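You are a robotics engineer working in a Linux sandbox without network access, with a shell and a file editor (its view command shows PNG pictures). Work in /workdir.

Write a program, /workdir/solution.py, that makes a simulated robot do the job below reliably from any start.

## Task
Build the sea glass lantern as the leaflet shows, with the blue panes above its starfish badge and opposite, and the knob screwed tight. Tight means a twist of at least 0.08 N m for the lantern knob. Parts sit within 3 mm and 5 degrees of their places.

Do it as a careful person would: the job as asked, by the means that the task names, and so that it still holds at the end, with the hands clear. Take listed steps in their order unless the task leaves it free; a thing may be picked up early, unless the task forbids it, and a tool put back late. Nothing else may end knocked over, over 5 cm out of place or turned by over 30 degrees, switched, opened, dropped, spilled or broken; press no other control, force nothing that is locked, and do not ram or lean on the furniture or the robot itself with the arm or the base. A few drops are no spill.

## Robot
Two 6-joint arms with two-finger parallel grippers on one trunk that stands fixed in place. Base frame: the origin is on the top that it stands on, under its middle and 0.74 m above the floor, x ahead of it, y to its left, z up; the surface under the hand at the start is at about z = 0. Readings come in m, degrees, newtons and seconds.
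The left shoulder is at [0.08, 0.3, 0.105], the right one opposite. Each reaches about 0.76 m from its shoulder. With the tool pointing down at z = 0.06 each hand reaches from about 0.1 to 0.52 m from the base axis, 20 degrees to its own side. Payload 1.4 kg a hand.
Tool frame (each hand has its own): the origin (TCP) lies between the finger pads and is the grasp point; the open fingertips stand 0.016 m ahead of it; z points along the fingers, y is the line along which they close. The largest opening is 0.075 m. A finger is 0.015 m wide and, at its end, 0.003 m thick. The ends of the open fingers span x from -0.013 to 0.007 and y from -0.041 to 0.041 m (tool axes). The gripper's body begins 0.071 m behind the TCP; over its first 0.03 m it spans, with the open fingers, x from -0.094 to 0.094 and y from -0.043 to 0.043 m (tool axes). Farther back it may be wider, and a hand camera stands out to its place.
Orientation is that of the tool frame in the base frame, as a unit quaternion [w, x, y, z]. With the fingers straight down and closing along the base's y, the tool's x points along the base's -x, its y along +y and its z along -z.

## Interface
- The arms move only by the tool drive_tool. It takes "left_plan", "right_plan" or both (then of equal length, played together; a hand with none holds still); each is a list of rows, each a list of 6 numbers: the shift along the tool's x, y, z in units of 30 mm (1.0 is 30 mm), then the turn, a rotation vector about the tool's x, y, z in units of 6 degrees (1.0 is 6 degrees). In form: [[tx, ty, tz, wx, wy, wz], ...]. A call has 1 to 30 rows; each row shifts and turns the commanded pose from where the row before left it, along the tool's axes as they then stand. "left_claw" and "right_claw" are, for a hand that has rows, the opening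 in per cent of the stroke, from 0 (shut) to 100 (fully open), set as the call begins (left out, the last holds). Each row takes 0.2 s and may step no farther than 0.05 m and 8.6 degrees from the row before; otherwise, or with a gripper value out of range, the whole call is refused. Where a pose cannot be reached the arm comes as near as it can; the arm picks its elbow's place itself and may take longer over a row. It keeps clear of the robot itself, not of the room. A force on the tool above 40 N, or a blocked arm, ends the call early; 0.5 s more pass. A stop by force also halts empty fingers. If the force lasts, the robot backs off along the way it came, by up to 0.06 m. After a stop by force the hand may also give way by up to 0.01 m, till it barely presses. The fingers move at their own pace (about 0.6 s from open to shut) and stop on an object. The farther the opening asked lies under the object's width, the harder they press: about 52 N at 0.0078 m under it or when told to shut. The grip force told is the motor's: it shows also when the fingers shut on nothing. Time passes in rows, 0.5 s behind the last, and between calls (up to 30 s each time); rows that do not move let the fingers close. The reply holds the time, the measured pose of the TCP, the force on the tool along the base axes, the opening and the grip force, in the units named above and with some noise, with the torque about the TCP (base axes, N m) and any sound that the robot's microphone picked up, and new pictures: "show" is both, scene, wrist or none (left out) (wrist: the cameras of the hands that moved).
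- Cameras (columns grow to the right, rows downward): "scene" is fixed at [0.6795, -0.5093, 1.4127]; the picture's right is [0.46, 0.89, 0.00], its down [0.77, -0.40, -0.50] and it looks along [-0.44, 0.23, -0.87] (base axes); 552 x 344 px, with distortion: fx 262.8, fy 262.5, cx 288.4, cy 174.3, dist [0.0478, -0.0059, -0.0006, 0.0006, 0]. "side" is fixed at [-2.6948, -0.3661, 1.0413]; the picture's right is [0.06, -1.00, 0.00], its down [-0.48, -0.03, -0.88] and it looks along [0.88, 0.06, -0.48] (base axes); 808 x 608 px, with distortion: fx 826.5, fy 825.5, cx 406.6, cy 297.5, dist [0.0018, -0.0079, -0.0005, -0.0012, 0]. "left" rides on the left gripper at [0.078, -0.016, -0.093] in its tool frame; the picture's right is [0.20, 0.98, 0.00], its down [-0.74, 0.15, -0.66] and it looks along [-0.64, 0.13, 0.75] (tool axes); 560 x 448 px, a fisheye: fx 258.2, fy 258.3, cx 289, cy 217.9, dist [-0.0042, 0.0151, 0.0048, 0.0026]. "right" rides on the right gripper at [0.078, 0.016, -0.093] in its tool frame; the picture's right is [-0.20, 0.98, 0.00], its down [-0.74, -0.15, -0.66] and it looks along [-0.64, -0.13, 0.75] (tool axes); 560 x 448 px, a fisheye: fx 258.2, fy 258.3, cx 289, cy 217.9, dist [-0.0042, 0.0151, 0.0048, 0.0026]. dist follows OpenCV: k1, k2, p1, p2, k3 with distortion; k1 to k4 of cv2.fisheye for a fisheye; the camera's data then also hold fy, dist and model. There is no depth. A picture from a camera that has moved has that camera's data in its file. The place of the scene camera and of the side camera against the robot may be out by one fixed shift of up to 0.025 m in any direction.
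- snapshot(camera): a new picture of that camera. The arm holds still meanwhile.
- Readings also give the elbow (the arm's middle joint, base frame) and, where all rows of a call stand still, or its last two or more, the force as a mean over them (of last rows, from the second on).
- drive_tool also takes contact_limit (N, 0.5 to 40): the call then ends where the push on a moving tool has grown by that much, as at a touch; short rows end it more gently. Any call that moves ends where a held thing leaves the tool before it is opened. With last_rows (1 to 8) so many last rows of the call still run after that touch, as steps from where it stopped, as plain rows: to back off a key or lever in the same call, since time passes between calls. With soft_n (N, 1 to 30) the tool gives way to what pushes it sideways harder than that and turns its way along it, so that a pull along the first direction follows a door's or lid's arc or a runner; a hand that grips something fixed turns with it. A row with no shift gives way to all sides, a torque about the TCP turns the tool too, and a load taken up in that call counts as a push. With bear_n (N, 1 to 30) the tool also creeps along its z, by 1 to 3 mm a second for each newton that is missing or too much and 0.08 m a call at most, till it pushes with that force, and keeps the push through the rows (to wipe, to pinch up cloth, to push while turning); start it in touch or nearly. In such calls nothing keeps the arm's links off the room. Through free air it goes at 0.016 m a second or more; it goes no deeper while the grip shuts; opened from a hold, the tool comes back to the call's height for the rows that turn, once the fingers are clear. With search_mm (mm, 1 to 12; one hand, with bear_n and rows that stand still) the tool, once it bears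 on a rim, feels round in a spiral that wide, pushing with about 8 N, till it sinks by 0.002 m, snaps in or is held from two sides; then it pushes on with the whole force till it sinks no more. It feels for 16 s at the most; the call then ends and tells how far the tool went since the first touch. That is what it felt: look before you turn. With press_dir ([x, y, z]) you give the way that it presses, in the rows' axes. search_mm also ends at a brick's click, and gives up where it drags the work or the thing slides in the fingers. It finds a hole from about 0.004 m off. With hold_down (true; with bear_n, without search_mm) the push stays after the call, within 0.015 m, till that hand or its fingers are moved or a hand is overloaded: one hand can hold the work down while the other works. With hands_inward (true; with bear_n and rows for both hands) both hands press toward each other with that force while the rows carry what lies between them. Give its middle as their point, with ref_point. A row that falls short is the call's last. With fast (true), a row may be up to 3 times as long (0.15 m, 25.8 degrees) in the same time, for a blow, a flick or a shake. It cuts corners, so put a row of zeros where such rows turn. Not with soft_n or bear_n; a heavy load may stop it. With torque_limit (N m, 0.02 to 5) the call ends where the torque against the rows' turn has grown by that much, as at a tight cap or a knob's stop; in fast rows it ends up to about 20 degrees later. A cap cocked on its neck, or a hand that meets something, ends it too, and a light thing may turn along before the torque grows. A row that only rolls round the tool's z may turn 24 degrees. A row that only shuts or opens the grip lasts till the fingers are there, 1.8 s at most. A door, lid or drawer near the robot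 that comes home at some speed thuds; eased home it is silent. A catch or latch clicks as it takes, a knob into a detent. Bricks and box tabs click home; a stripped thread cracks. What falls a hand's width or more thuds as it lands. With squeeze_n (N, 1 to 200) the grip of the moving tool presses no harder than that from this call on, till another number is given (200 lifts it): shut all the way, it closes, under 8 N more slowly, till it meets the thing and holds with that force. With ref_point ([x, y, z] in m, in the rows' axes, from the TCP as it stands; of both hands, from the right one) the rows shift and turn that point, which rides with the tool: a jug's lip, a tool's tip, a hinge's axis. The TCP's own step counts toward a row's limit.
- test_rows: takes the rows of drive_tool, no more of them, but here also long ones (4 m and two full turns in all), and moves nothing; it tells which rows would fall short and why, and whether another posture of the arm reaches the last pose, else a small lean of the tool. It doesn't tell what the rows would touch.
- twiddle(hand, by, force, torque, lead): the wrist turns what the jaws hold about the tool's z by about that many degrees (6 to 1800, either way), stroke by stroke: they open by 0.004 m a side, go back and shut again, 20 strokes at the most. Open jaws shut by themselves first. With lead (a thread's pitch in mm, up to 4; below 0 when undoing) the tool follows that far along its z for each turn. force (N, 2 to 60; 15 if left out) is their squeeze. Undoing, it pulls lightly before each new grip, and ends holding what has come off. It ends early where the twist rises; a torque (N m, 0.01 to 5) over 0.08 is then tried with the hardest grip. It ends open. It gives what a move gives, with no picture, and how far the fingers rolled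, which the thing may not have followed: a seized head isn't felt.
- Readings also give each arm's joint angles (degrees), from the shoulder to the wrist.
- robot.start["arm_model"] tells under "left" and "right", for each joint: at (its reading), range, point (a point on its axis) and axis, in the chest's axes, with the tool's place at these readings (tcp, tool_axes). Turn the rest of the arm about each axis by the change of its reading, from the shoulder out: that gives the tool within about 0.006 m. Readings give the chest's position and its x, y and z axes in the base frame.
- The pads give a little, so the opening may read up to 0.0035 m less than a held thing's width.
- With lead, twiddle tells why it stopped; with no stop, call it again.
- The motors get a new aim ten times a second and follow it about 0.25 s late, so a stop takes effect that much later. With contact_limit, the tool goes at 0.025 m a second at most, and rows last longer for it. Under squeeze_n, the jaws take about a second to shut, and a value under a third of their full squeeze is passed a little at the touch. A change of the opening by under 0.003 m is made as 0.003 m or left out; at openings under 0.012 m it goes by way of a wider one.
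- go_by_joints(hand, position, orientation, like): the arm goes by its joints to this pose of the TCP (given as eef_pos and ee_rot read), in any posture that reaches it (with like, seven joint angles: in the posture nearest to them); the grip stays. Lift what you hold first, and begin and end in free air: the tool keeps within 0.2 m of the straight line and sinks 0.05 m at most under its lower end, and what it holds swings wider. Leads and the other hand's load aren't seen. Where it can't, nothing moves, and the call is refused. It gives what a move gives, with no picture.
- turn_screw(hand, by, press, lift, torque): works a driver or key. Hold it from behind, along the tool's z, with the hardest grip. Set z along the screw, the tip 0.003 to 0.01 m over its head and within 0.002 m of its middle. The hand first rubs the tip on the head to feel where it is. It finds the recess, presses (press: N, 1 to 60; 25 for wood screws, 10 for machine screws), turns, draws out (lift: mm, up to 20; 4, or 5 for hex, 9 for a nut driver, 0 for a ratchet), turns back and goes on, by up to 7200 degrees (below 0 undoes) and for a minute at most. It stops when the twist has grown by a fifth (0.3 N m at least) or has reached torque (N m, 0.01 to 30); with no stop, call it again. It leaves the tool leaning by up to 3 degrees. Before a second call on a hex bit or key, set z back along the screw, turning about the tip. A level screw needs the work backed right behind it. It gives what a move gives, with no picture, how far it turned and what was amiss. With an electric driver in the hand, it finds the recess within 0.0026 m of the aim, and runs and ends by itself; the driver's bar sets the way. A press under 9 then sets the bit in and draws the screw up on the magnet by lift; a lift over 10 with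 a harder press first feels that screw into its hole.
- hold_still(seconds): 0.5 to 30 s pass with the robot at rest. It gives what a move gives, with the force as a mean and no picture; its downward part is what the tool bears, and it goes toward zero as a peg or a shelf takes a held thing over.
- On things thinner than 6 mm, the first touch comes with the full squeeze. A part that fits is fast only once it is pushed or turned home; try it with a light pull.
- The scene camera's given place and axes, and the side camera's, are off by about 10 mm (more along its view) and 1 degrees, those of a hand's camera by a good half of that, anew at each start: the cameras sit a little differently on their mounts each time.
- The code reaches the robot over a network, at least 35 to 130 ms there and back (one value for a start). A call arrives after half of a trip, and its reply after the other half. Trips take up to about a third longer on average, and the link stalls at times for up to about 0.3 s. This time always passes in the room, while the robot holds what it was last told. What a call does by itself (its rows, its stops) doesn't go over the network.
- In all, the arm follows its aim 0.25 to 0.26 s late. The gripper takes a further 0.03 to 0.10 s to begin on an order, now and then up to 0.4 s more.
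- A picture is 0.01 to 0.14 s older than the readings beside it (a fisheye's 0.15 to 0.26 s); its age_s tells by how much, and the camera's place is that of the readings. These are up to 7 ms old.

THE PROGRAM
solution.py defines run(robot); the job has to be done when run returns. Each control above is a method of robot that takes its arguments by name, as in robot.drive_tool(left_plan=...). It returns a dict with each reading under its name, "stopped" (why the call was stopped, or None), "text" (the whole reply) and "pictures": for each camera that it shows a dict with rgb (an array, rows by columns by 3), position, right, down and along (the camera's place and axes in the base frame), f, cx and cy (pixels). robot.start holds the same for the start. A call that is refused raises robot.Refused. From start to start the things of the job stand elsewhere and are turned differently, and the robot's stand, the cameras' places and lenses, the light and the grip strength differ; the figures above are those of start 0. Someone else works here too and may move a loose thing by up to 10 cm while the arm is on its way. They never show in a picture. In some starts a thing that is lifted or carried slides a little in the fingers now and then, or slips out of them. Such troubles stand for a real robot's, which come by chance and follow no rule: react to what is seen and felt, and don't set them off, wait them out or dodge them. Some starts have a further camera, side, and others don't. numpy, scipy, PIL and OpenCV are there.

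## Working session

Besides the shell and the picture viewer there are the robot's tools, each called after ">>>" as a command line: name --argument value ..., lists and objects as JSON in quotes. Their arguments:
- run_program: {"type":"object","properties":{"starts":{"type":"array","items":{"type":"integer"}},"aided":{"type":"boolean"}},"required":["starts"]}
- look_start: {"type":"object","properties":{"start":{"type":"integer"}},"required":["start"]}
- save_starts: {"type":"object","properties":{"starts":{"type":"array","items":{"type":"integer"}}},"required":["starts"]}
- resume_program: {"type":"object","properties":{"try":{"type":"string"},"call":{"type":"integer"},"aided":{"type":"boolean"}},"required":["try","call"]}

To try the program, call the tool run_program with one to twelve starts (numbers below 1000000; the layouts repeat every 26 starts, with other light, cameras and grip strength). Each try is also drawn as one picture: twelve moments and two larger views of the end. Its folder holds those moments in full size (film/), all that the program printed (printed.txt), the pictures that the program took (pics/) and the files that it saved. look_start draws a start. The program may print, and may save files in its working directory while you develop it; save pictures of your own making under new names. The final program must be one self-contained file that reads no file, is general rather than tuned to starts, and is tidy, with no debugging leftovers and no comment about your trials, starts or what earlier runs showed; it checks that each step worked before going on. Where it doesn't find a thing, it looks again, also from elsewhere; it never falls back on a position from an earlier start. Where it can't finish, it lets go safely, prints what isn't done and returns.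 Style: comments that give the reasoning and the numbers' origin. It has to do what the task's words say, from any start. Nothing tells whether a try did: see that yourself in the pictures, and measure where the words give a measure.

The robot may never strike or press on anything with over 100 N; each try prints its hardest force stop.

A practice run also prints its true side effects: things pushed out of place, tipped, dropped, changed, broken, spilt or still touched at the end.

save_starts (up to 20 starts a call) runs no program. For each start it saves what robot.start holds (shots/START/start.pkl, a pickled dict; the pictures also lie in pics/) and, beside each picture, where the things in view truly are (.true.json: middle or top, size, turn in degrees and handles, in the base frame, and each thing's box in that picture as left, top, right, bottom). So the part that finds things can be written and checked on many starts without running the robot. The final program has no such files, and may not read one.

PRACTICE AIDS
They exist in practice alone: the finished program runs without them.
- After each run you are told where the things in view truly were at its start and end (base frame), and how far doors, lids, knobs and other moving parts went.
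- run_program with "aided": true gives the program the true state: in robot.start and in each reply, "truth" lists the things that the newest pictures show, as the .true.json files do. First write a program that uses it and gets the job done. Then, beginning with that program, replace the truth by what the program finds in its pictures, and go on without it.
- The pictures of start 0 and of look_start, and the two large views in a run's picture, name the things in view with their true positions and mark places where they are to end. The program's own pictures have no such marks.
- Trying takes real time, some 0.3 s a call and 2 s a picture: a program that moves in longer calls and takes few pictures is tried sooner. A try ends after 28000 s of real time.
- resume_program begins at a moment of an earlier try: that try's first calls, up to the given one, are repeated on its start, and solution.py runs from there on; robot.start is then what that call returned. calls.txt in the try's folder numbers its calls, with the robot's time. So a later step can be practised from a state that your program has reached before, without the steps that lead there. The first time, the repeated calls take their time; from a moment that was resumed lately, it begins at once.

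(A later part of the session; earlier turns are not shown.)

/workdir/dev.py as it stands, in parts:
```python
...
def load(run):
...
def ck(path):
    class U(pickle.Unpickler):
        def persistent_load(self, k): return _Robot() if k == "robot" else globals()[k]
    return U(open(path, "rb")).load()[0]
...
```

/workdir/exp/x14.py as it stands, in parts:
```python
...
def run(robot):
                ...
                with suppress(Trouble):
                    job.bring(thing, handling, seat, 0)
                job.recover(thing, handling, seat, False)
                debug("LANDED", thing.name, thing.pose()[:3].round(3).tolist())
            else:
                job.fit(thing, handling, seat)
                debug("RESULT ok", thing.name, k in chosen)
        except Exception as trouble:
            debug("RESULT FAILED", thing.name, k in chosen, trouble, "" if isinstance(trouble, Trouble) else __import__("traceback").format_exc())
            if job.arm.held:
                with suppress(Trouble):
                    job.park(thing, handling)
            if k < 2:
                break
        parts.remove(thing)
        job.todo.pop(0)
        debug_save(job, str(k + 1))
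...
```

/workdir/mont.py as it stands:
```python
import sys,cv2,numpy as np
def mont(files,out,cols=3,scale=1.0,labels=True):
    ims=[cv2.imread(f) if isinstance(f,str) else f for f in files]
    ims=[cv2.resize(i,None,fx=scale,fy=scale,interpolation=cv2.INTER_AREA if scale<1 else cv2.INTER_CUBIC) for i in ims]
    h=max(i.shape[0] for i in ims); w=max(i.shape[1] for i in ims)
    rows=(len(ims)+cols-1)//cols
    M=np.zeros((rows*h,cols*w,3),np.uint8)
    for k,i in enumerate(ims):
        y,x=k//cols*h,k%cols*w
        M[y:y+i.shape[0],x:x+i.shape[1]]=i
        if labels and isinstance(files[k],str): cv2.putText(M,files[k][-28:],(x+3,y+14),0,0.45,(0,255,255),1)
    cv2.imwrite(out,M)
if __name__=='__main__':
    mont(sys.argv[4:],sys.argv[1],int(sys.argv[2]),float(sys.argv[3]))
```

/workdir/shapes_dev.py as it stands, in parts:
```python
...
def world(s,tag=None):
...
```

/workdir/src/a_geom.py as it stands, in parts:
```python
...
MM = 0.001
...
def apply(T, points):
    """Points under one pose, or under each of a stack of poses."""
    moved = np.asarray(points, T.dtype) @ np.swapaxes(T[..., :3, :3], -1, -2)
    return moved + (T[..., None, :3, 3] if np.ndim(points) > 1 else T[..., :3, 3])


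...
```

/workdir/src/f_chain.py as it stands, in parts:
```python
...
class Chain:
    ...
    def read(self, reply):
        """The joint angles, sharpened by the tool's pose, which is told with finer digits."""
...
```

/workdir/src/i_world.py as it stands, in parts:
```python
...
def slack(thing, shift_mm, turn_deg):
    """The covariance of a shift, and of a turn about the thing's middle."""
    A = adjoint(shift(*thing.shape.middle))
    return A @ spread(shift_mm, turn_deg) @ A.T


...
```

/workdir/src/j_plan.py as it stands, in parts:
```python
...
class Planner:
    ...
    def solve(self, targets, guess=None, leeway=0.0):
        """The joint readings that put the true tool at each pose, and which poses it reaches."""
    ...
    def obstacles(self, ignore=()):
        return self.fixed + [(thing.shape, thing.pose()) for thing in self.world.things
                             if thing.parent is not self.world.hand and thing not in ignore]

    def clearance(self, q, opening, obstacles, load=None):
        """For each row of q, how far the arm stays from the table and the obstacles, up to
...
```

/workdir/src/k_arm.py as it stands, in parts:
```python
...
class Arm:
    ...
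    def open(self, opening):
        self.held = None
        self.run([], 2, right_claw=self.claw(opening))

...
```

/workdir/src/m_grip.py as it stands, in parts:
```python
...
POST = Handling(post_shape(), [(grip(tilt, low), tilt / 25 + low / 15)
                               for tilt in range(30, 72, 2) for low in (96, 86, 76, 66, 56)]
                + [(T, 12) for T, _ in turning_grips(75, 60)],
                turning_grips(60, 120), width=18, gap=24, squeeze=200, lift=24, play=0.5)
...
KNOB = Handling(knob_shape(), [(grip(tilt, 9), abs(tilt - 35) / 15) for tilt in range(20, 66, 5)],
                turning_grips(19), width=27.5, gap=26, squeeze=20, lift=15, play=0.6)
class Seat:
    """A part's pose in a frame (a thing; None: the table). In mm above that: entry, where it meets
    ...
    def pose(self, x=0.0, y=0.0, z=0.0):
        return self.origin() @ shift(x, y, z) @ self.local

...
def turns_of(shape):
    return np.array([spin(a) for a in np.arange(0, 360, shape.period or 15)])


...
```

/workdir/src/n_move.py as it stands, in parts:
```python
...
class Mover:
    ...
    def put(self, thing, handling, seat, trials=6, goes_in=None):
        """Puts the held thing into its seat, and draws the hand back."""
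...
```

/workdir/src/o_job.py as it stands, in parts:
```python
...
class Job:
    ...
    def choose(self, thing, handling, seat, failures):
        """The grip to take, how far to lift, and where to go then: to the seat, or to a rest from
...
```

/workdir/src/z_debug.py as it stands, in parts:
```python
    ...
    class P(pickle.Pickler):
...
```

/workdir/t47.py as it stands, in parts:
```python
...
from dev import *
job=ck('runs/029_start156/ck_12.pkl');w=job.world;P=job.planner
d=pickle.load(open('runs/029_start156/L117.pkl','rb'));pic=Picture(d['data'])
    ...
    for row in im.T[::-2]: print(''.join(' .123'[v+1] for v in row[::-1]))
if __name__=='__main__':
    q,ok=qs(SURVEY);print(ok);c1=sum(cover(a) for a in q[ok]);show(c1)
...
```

```bash
cd /workdir
cat > t49.py <<'E'
"""offline choose on the checkpoints after failed drops"""
from dev import *
import dev
CASES=[(2,'post'),(5,'post'),(6,'post'),(12,'post'),(15,'post'),(17,'post'),(24,'post'),(5,'knob')]
def cases():
    out=[]
    for s,name in CASES:
        log=open(f'runs/030_start{s}/log.txt').read().split('\n')
        for i,l in enumerate(log):
            if l.startswith('RESULT FAILED '+name):
                n=int(log[i+1].split()[1]);out.append((s,name,n))
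    return out+[(156,'knob',12)]
def load_case(s,name,n):
    if s==156:
        job=ck('runs/029_start156/ck_12.pkl');t=job.kit.knob
        d=pickle.load(open('runs/029_start156/L147.pkl','rb'));t.put(None,dict(d['things'])['knob'],slack(t,1,1))
        return job,t,KNOB,job.todo[0][2]
    job=ck(f'runs/030_start{s}/ck_{n}.pkl');prev=ck(f'runs/030_start{s}/ck_{n-1 if n not in(9,11) else n-2}.pkl')
    seat=prev.todo[0][2]
    if name=='knob': t=job.kit.knob;seat=Seat(job.kit.roof,seat.local,2.5)
    else:
        cand=[t for t in job.world.things if t.name=='post' and t.parent is None]
        old=[t.pose()[:3,3] for t in prev.world.things if t.name=='post' and t.parent is None]
        cand=[t for t in cand if all(np.linalg.norm(t.pose()[:3,3]-o)>0.02 for o in old)]
        if not cand: return None
        t=cand[-1];seat=Seat(job.kit.base,seat.local,17.4)
    return job,t,{'post':POST,'knob':KNOB}[name],seat
if __name__=='__main__':
  for c in cases():
    r=load_case(*c)
    if not r: print(c,'lost');continue
    job,t,h,seat=r;P=job.planner;T=t.pose()
    hands=(T@turns_of(t.shape)[:,None]@h.grips).reshape(-1,4,4)
    ok=(hands[:,2,2]<-0.2)&(np.abs(hands[:,2,1])<0.45)
    q,re=P.solve(hands[ok],None,3);gap=P.clearance(q[re],h.open,P.obstacles([t])) if re.any() else np.zeros(1)
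    m=apply(T,t.shape.middle)
    t0=time.time()
    try: job.choose(t,h,seat,1);res='OK'
    except Trouble as e: res='no way'
    print(c,'at',m.round(3),'r %.2f'%np.linalg.norm((m-job.world.chain.points[0])[:2]),'axis',T[:3,2].round(2),'roll',T[2,:2].round(2),'n',ok.sum(),re.sum(),'gap %.1f'%(gap.max()/MM),res,'%.0fs'%(time.time()-t0))
E
python t49.py
```

```text
(2, 'post', 5) at [ 0.178 -0.308  0.009] r 0.12 axis [-0.6  -0.8   0.01] roll [-1.    0.01] n 129 123 gap -9.3 no way 4s
(5, 'post', 6) at [ 0.45 -0.26  0.01] r 0.39 axis [ 0.57  0.82 -0.01] roll [-0.03 -1.  ] n 129 5 gap -4.1 no way 4s
(6, 'post', 3) at [ 0.684 -0.237  0.009] r 0.63 axis [ 0.91 -0.42 -0.01] roll [0.01 1.  ] n 129 0 gap 0.0 no way 4s
(6, 'post', 6) at [ 0.241 -0.249  0.009] r 0.19 axis [ 0.99  0.11 -0.  ] roll [-0.  1.] n 129 78 gap -1.7 no way 4s
(12, 'post', 4) at [ 0.327 -0.117  0.009] r 0.32 axis [-0.68 -0.73  0.02] roll [ 1.   -0.03] n 129 10 gap -7.5 no way 4s
(12, 'post', 6) at [ 0.486 -0.455  0.011] r 0.45 axis [ 0.82 -0.57 -0.01] roll [0.44 0.9 ] n 129 3 gap -5.1 no way 4s
(15, 'post', 4) at [ 0.492 -0.223  0.009] r 0.44 axis [-0.64 -0.76  0.01] roll [-0.03  1.  ] n 129 10 gap -7.3 no way 4s
(17, 'post', 3) at [ 0.702 -0.28   0.039] r 0.64 axis [0.71 0.71 0.05] roll [ 0.04 -1.  ] n 129 0 gap 0.0 no way 4s
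(17, 'post', 6) lost
(24, 'post', 5) at [ 0.675 -0.254  0.021] r 0.62 axis [ 0.45  0.89 -0.11] roll [ 0.01 -0.99] n 125 0 gap 0.0 no way 4s
(5, 'knob', 13) at [ 0.452 -0.278  0.014] r 0.39 axis [0.24 0.13 0.96] roll [ 0.27 -0.  ] n 487 216 gap 1.2 no way 19s
(156, 'knob', 12) at [ 0.418 -0.285  0.016] r 0.36 axis [-0.55  0.43 -0.71] roll [ 0.7 -0. ] n 104 47 gap -3.4 no way 22s
```

```bash
cd /workdir; f=runs/029_start162/log.txt; a=$(grep -n "CHECKPOINT 7" $f | cut -d: -f1); sed -n "$a,\$p" $f | grep "^ST\|^TR\|^choose\|^in hand\|^refind\|^CHECK\|^grip" | sed 's/ sd .*//; s/  */ /g' | head -64 | paste - - | cut -c1-170
```

```text
CHECKPOINT 7 call 152	choose blue pane cost 3.0 tilt 40 height 87 x -4 goal 1 [ 0. -0. 1. 0.36 -0.22 0.03]
grip miss [-0.59 -0.81 -1.84]	in hand [ 6.33 0.22 -1.31 0.16 -3.48 0.02] opening 0.0031
ST arrive [ -7.1 0.2 122. ] [5.8 2.2 0.7]	TRIAL [0. 0.]
ST hover [ 0.8 0. 112.9] [ 3.7 -0.8 -0.1]	ST nudge 107 [ 1. 1.1 106.6] [ 2.4 -0.5 -0. ]
ST nudge 107 [ 0.2 -0.1 107.5] [ 2.4 -0.5 0. ]	ST nudge 97 [-0.8 -1.9 96.9] [ 0.3 -0. 0.2]
ST nudge 97 [ 0.2 -0.5 96.6] [0.3 0.1 0. ]	ST nudge 93 [ 0.2 -0.5 93.2] [-0.4 0.2 0. ]
ST nudge 89 [-0.2 0.5 89.5] [-1.1 0.4 0.2]	ST down 70 [-0.6 -0.8 69. ] [-0.3 0.3 -0.1]
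ST down -1 [ 5.3 1. 10.4] [ 0.7 -1.7 0.5]	TRIAL [0. 0.]
ST hover [ -0.4 -0.1 111.6] [ 3.3 -0.3 0.2]	ST nudge 107 [ 1.1 0.1 107.5] [ 2.5 -0.2 0. ]
ST nudge 107 [ 0.3 0.9 107.3] [ 2.5 -0.2 0.2]	ST nudge 107 [ -0.4 0.2 106.9] [ 2.4 -0.2 0.3]
ST nudge 97 [ 0.1 -1.4 96.7] [0.3 0. 0.2]	ST nudge 97 [ 0.4 1.6 97.6] [ 0.4 -0.1 0.3]
ST nudge 97 [ 0.8 -0.1 97.4] [ 0.3 -0.1 0.3]	ST nudge 97 [ 0.4 -0. 97.1] [ 0.3 -0.1 0.3]
ST nudge 93 [ 0.1 -0.7 93.9] [-0.3 -0.1 0.4]	ST nudge 89 [ 0.5 -0. 88.1] [-1.5 0.1 0.4]
ST down 70 [ 1.6 -0.5 71.4] [-0.3 -0.3 -0.5]	ST down -1 [ 5.8 -0.1 9.4] [ 0.7 -1.9 0.3]
TRIAL [1.75 0. ]	ST hover [ -3.1 -1.4 109.9] [3.3 1.5 0.2]
ST nudge 107 [ 1.4 -2. 107. ] [ 2.5 1.7 -0.5]	ST nudge 107 [ 1.5 -1.9 105.8] [ 2.3 1.7 -0.5]
ST nudge 107 [ 2.2 0.7 106.7] [ 2.4 1.7 -0.6]	ST nudge 97 [ 1.8 -0.1 96.8] [ 0.6 2.2 -0.5]
ST nudge 93 [ 1.7 0.8 93.4] [-0. 2.3 -0.5]	ST nudge 89 [ 2.2 1. 89.7] [-0.7 2.5 -0.6]
ST down 70 [ 1.4 -0.1 70.4] [ 0.2 -0.1 -0.6]	ST down -1 [ 7. -0.2 7.9] [ 0.4 -1.8 0.4]
TRIAL [-1.75 0. ]	ST hover [ -2. -0.4 111.4] [ 3.3 -0.2 -0.3]
ST nudge 107 [ 0. -0.7 107.7] [ 2.5 -0.5 -0.4]	ST nudge 107 [ 0.1 -0. 106.7] [ 2.3 -0.7 -0.2]
ST nudge 107 [ -0.4 0.9 107.7] [ 2.5 -0.9 -0.1]	ST nudge 107 [ -1. -0.1 108.4] [ 2.5 -1.2 0.2]
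ST nudge 97 [ 0.8 -0.8 97.3] [ 0.3 -1.3 0.2]	ST nudge 97 [ 0.8 1.4 98.9] [ 0.3 -1.9 0.6]
ST nudge 97 [ 0.4 0.1 97. ] [ 0.1 -2.5 1. ]	ST nudge 97 [ 0.5 0.8 97.9] [ 0.2 -2.7 1.2]
ST nudge 93 [ 0.5 1.4 93.7] [-0.7 -3.2 1.6]	ST nudge 89 [ 0.6 1.7 92.1] [-1.2 -3.6 2. ]
TRIAL [0. 1.75]	ST hover [ -1.9 1. 111.8] [ 3.4 -0.3 -0.1]
ST nudge 107 [ -0.1 2.3 106.7] [ 2.3 -0.2 -0.4]	ST nudge 97 [ 3.2 4.2 101. ] [ 1.7 -0.4 -0.7]
ST nudge 97 [ 4.9 6.7 100.8] [ 1.9 -1.3 -0.4]	TRIAL [ 0. -1.75]
ST hover [ -2. -2.6 111.2] [3.3 0. 0.5]	ST nudge 107 [ 2.1 -0.5 110. ] [ 3.1 -0.4 0.2]
ST nudge 107 [ 3.1 1.2 109.8] [ 3. -1.2 0.5]	TROUBLE the blue pane does not go in
ST arrive [ 2.7 0.3 122.8] [ 6. -3.5 0.4]	TRIAL [0. 0.]
ST hover [ -0.1 -0.9 111.3] [ 3.2 -0.6 -0.1]	ST nudge 107 [ -0.8 0.4 107.3] [ 2.4 -0.5 0.1]
```

```bash
cd /workdir; cat > trials.py <<'E'
"""trials per put, over runs"""
import sys,glob,re,collections
C=collections.defaultdict(collections.Counter);bad=[]
for f in sorted(sum((glob.glob(f'/workdir/runs/{p}_*/log.txt') for p in sys.argv[1:]),[])):
    name=None;n=0;k=0;drop=False
    for l in list(open(f))+['===== end']:
        if l.startswith('====='):
            if name and not drop:
                C[name.split()[-1]][n]+=1
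                if n>3: bad.append((f.split('/')[-2],k,name,n))
            name=l[6:].strip();n=0;k+=1;drop=False
        elif l.startswith('TRIAL'): n+=1
        elif 'slipped' in l: drop=True
for k,c in C.items(): print(k,sorted(c.items()))
print(bad)
E
python trials.py 025 028 029 030
```

```text
holder [(1, 36), (2, 1)]
candle [(0, 1), (1, 34), (2, 3), (3, 1), (15, 1)]
post [(1, 111), (2, 30), (3, 3), (4, 3), (5, 1), (6, 1), (7, 1), (13, 1)]
pane [(1, 115), (2, 7), (6, 1), (21, 1)]
frame [(1, 30), (35, 1), (55, 2)]
roof [(0, 1), (1, 30), (3, 1)]
knob [(0, 3), (1, 15), (2, 5), (3, 5), (4, 1), (16, 1)]
[('025_start137', 9, 'green pane', 6), ('025_start139', 11, 'top frame', 55), ('025_start140', 11, 'top frame', 55), ('025_start149', 2, 'candle', 15), ('028_start20', 5, 'post', 7), ('028_start21', 3, 'post', 6), ('028_start24', 3, 'post', 5), ('029_start156', 5, 'post', 4), ('029_start159', 13, 'knob', 4), ('029_start162', 8, 'blue pane', 21), ('029_start164', 6, 'post', 4), ('029_start165', 5, 'post', 13), ('029_start168', 13, 'knob', 16), ('030_start13', 7, 'top frame', 35), ('030_start5', 3, 'post', 4)]
```

```bash
cd /workdir; show(){ a=$(grep -n "CHECKPOINT $2 " $1 | cut -d: -f1); sed -n "$a,\$p" $1 | grep "^ST\|^TR\|^choose\|^in hand\|^refind\|^CHECK\|^grip\|^landed\|^pulled" | sed 's/ sd .*//; s/  */ /g; s/^ST //; s/nudge/n/' | head -$3 | awk '{printf "%s%s", (/^TR/?"\n":" | "), $0}' | cut -c1-420; echo; }; show runs/029_start165/log.txt 4 75; show runs/029_start168/log.txt 12 130
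```

```text
 | CHECKPOINT 4 call 99 | choose post cost 6.1 tilt 44 height 72 x -4 goal 1 [ 0. 0. 1. 0.39 -0.25 0.01] | choose post cost 6.1 tilt 44 height 72 x -4 goal 1 [ 0. 0. 1. 0.39 -0.25 0.01] | grip miss [-0.86 -0.58 -1.62] | in hand [ 4.29 0.3 3.17 0.15 -6.57 -0.09] opening 0.0172 | arrive [ 1.9 -1. 38.2] [ 3.5 -2.9 -0.8]
TRIAL [0. 0.] | hover [ 0.2 0.2 24.9] [ 1. -1.2 0.2] | n 19 [ 0.7 0. 19. ] [ 0.2 -0.5 0.1] | n 19 [ 1.4 0.6 20.4] [ 0.4 -0.6 0.1] | n 19 [-0.3 0.2 19.3] [ 0.3 -0.5 0.2] | n 15 [ 0.1 -0.5 15.6] [-0.2 -0.1 0.1] | n 11 [-0.6 0.9 14.8] [-0.2 0.3 0.1]
TRIAL [0. 0.] | hover [-0.4 1.2 23.9] [ 0.7 -0.7 0. ] | n 19 [-0.9 -0.9 20.5] [ 0.3 -0.2 -0.2] | n 19 [-1. -1.3 19.1] [ 0.1 -0.1 -0.3] | n 19 [ 0.4 -0.4 18.4] [ 0. -0. -0.3] | n 15 [ 1.2 1.1 16.2] [-0.2 0.3 -0.2] | n 11 [ 0.5 1.5 14.5] [-0.4 0.6 -0.1]
TRIAL [1.25 0. ] | hover [ 1.5 1.8 24.5] [ 0.9 -1. 0.2] | n 19 [ 0.8 -1.6 19.3] [ 0.2 -0.4 -0.1] | n 19 [ 0.5 0.1 18.7] [ 0.1 -0.3 0.1] | n 19 [ 2.6 0.7 20.9] [ 0.4 -0.5 -0. ] | n 19 [ 0.7 -0.3 19.1] [ 0.2 -0.3 0. ] | n 15 [-0.1 -0.3 15.5] [-0.4 0.2 0.1] | n 11 [ 0.7 -0.5 14.9] [-0.7 0.9 -0.3]
TRIAL [-1.25 0. ] | hover [ 1.3 0.2 24.4] [ 1. -1.1 -0.3] | n 19 [-1.1 -0.1 19.9] [ 0.4 -0.7 -0. ] | n 15 [-0.8 0.2 15.5] [-0.1 -0.2 -0. ] | n 11 [-0.4 1. 14.6] [-0.4 0.3 -0.4]
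TRIAL [0. 1.25] | hover [ 0.2 1.7 24.1] [ 0.8 -1. 0.1] | n 19 [-0.2 0.7 19.4] [ 0.3 -0.4 0.1] | n 19 [-0.4 0.7 19.2] [ 0.2 -0.4 0.1] | n 19 [ 0.4 1.8 19.4] [ 0.3 -0.5 0.1] | n 19 [ 0.2 1.9 19.6] [ 0.3 -0.5 0.2] | n 15 [-0.7 1.7 15.4] [-0.3 0.1 0.3] | n 11 [ 0.3 1.6 14.9] [-0.6 0.7 -0.2]
TRIAL [ 0. -1.25] | hover [ 1. 0.5 23.9] [ 1. -1.1 -0.1] | n 19 [ 0.7 -0.7 21.3] [ 0.6 -0.7 -0.2] | n 19 [-0.2 -1.9 18.2] [ 0.2 -0.3 -0.2] | n 19 [-0.1 -1.6 18.7] [ 0.3 -0.4 -0.2] | n 15 [ 0.1 -1. 15.9] [-0.1 -0. -0.2] | n 11 [-0.8 0.2 15.1] [-0.3 0.4 -0.3]
TROUBLE the post does not go in | arrive [ 1.3 1. 39.5] [ 3. -2.7 0.1]
TRIAL [0. 0.] | hover [ 1.4 -0.7 25.2] [ 0.9 -1.2 -0.6] | n 19 [ 0.1 0.7 19.2] [ 0. -0.4 -0.3] | n 19 [ 0.2 0.7 19.6] [ 0.1 -0.4 -0.3] | n 19 [ 0.3 -0.5 19.1] [ 0. -0.4 -0.5] | n 15 [-0.9 -0.3 15.9] [-0.4 0.1 -0.4] | n 11 [ 0.3 0.1 15. ] [-0.8 0.7 -0.8]
TRIAL [0. 0.] | hover [-0.3 0.1 24.7] [ 0.8 -0.9 -0.2] | n 19 [-0.3 -0.6 19.2] [ 0.1 -0.3 -0.2] | n 19 [ 0.2 -0.2 18.7] [ 0.1 -0.2 -0.3] | n 15 [ 0.2 0.6 16. ] [-0.3 0.2 -0.2] | n 11 [ 0.1 0.3 14.9] [-0.5 0.3 -0.2]
TRIAL [1.25 0. ] | hover [ 0.8 0.9 25.9] [ 1. -1. -0.2] | n 19 [ 0.8 -1.1 18.7] [-0. -0.2 -0.4] | n 19 [ 2. -0.2 18. ] [-0.1 -0.2 -0.5] | n 19 [ 1.8 0. 18.9] [-0. -0.2 -0.4] | n 19 [ 1.9 0.5 21.3] [ 0.3 -0.5 -0.4] | n 15 [ 0.9 -0.5 15.6] [-0.4 0.2 -0.3] | n 11 [ 0.4 0.2 14.7] [-0.9 0.8 -0.5]
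TRIAL [-1.25 0. ] | hover [-0.2 -0. 25.5] [ 0.9 -1. -0.2] | n 19 [-1.2 -2.1 19.1] [ 0.1 -0.3 -0.3] | n 19 [-2.4 -0.7 18.1] [-0.1 -0.1 -0.1]

 | CHECKPOINT 12 call 278 | refind knob moved 2.8 tilt 5 | choose knob cost 0.3 tilt 35 height 26 x -3 goal 1 [ 0. -0. 1. 0.39 -0.18 0.19] | grip miss [-0.52 -1.74 -1.71] | in hand [ 0.69 -0.16 2.38 -0.48 0.14 0.2 ] opening 0.0257 | arrive [-5.3 4. 11.6] [-1.7 -3.9 3. ] | arrive [ 3.2 -2. 19.2] [-1.1 -3.1 -1.1] | arrive [-0.6 0.4 20.4] [-0.9 -2.7 -0.8]
TRIAL [0. 0.] | hover [-0.7 0.8 9.7] [-0.2 -1.1 -0.5] | n 4 [-0.5 -1.6 3.7] [ 0.2 -0.2 -0.8] | n 4 [1. 1.1 4.7] [ 0.1 -0.3 -0.3] | n 4 [ 0.5 -0.9 5.4] [ 0.1 -0.4 -0.7] | n 4 [-0.1 0.4 3.6] [ 0.2 -0.1 -0.6] | n -0 [ 1.9 -0.8 2.4] [ 0.1 -0.2 -0.5] | landed 10.222251270705959 | n 6 [ 0.8 -0.9 4.2] [ 0.5 -0.1 -0.8] | pulled 11.099592506097252 roof 0.5970364098270564
TRIAL [0. 0.] | hover [-1.9 0.1 8.3] [-0.1 -0.4 -0.3] | n 4 [ 1.1 -0. 4.9] [ 0.1 0.1 -0.1] | n 4 [-0.7 -0.9 4.6] [ 0.1 0.2 -0.4] | n 4 [-0.8 0.5 3.3] [ 0.2 0.3 -0.2] | n 4 [ 0.8 -0.2 4.8] [ 0.1 0.1 -0.1] | n -0 [0.5 0.3 2.2] [ 0.2 0.5 -0. ] | landed 10.340794491114316 | n 6 [-0.7 0.2 4.2] [ 0.2 0.4 -0.3] | pulled 10.905414175962372 roof 0.43801452351122094
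TRIAL [1.5 0. ] | hover [0.4 0.9 7.1] [-0.2 -0.5 0.2] | n 4 [ 1.9 -0.5 4.7] [-0.1 -0.1 0.1] | n -0 [ 1.4 -0.7 0.1] [ 0.2 0.3 -0. ] | landed 8.251136464373074 | n 6 [ 3. -1. 6.2] [-0.2 -0.5 0.3] | pulled 12.909095585837902 roof 0.6137479592315809
TRIAL [-1.5 0. ] | hover [-1.2 0.9 7.5] [-0.4 -0.9 0. ] | n 4 [-1. 0. 4.8] [-0.1 -0.5 -0.1] | n -0 [-1. -0.8 1.8] [ 0.2 -0.3 -0.2] | landed 10.116348880429824 | n 6 [-0.5 -0.1 4.2] [ 0. -0.5 0. ] | pulled 11.162234208065987 roof 0.6235165949271815
TRIAL [0. 1.5] | hover [-0.3 -0.3 6.6] [-0.3 -0.7 -0.2] | n 4 [0.8 1.7 6.2] [-0.2 -0.6 0.2] | n 4 [-1. 1.6 3.2] [-0. -0.2 0.1] | n 4 [1.4 1. 4.9] [-0.1 -0.4 0.1] | n 4 [-0.1 2. 4.6] [-0.2 -0.4 0.2] | n -0 [-0.3 -0. 1.9] [ 0.2 -0.2 -0. ] | landed 10.167906038576993 | n 6 [0.1 1.9 4.4] [ 0.1 -0.5 0.2] | pulled 11.20766938763902 roof 0.5650580368946889
TRIAL [ 0. -1.5] | hover [-1.7 -2.9 6. ] [-0.2 -0.5 -0.1] | n 4 [ 2.5 -1.2 7. ] [-0.3 -0.7 0.4] | n 4 [-1.2 -1.2 3.4] [-0.1 -0.2 0.2] | n 4 [-0.7 -1.1 3.5] [-0.1 -0.2 0.2] | n 4 [ 1.2 -1.6 5.7] [-0.2 -0.5 0.3] | n -0 [ 0.6 -2.1 1.5] [0.1 0. 0.1] | landed 10.018441207802251 | n 6 [-0.5 -1.5 4.9] [-0.1 -0.3 0.2] | pulled 11.588856383420733 roof 0.6413072368411654
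TROUBLE the knob does not go in | arrive [-1.4 -1.5 21.4] [-1.6 -2.9 -0.3]
TRIAL [0. 0.] | hover [-0.5 0.1 8.3] [-0.4 -1. -0.1] | n 4 [-1.1 -1.3 5.4] [-0.3 -0.6 -0.3] | n 4 [0.7 0.3 3. ] [-0.2 -0.2 0.1] | n 4 [ 0.7 -0.6 6.2] [-0.3 -0.6 -0. ] | n 4 [0.2 0.9 4.3] [-0.3 -0.3 0.1] | n -0 [ 0.6 -0.1 2.1] [-0.2 -0.1 0. ] | landed 10.163524787969182 | n 6 [ 1.1 -1.1 4.3] [-0.3 -0.4 -0.1] | pulled 11.01436062333265 roof 0.7002295439148543
TRIAL [0. 0.] | hover [0.7 1. 7.6] [-0.1 -0.8 0.1] | n 4 [-0.4 -0.7 6.1] [ 0. -0.7 -0.1] | n 4 [-0.9 1.3 2.4] [ 0.3 -0.1 0.1] | n 4 [1.5 0. 5.6] [ 0. -0.5 0. ] | n 4 [ 0.4 -0.8 5.3] [ 0.1 -0.5 -0.1] | n -0 [0.2 1. 1.6] [ 0.2 -0. 0.1] | landed 10.173549260947503 | n 6 [-0.1 -1.1 4.6] [-0. -0.5 -0.2] | pulled 11.393408012593406 roof 0.6411317661084992
TRIAL [1.5 0. ] | hover [1. 0.3 7. ] [-0.2 -0.8 0.1] | n 4 [1.2 0.1 4.2] [ 0. -0.4 0.1] | n -0 [2.4 0.2 0.3] [0.3 0.2 0.1] | landed 8.171529866735014 | n 6 [ 1.9 -0.6 6.5] [-0.2 -0.6 0.2] | pulled 13.66013506978435 roof 0.2576623594060523
TRIAL [-1.5 0. ] | hover [-0.6 1.1 8.5] [-0.3 -1. 0.2] | n 4 [-2.4 1.1 4. ] [ 0. -0.3 0.1] | n 4 [-0.4 0.8 4.9] [-0. -0.4 0.2] | n 4 [-1.4 -1.3 5.4] [-0. -0.5 -0.2] | n 4 [-0.8 0.4 5.3] [-0. -0.5 0.1] | n -0 [-1.8 0.1 1.6] [ 0.2 -0. 0. ] | landed 10.214162791564771 | n 6 [-1.1 -0.9 4.5] [-0.1 -0.5 -0.1] | pulled 11.317302255435438 roof 0.42241656697203367
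TRIAL [0. 1.5] | hover [-1. 1.3 6.7] [-0.4 -0.5 -0.1] | n 4 [-0.7 1.7 6.1] [-0.3 -0.4 -0. ] | n 4 [0. 1.6 3.7] [-0.2 -0. 0. ] | n -0 [0.5 1. 2.1] [-0. 0.2 -0. ] | landed 10.103612653731705 | n 6 [-0.1 1.1 3.8] [-0.1 0.1 -0. ] | pulled 10.897117827960088 roof 0.5881639601874322
TRIAL [ 0. -1.5] | hover [-0.7 1.1 8.2] [-0.1 -0.7 0.5] | n 4 [-0.2 -2.6 5.5] [ 0.1 -0.3 -0. ] | n 4 [ 0.4 -1.6 3.9] [ 0.2 -0.1 0.2] | n -0 [0.7 0.1 0.1] [0.4 0.3 0.4] | landed 8.11859917933412 | n 6 [ 0.3 -2.4 5.9] [ 0. -0.5 0.1] | pulled 12.740475439339606 roof 0.5272780500628071
TRIAL [1.5 1.5] | hover [1.2 1.3 7.8] [-0.1 -0.9 -0.2] | n 4 [1.5 3.6 4.9] [ 0.1 -0.5 0.2] | n 4 [1.1 1.2 5. ] [ 0.2 -0.5 -0.2] | n -0 [2.5 1.5 1.3] [ 0.3 -0.1 -0.1] | landed 9.9627731221653 | n 6 [1.7 1.5 4.6] [-0.1 -0.6 -0.2] | pulled 11.256553634708219 roof 0.5603276261223755
TRIAL [-1.5 -1.5] | hover [-1.3 -1.4 9.3] [-0.4 -1.1 0.1] | n 4 [-2. -1.1 4.4] [-0.2 -0.3 0.2] | n -0 [-1.1 -1.9 1.7] [ 0. -0.1 0.1] | landed 10.081212419234362
```

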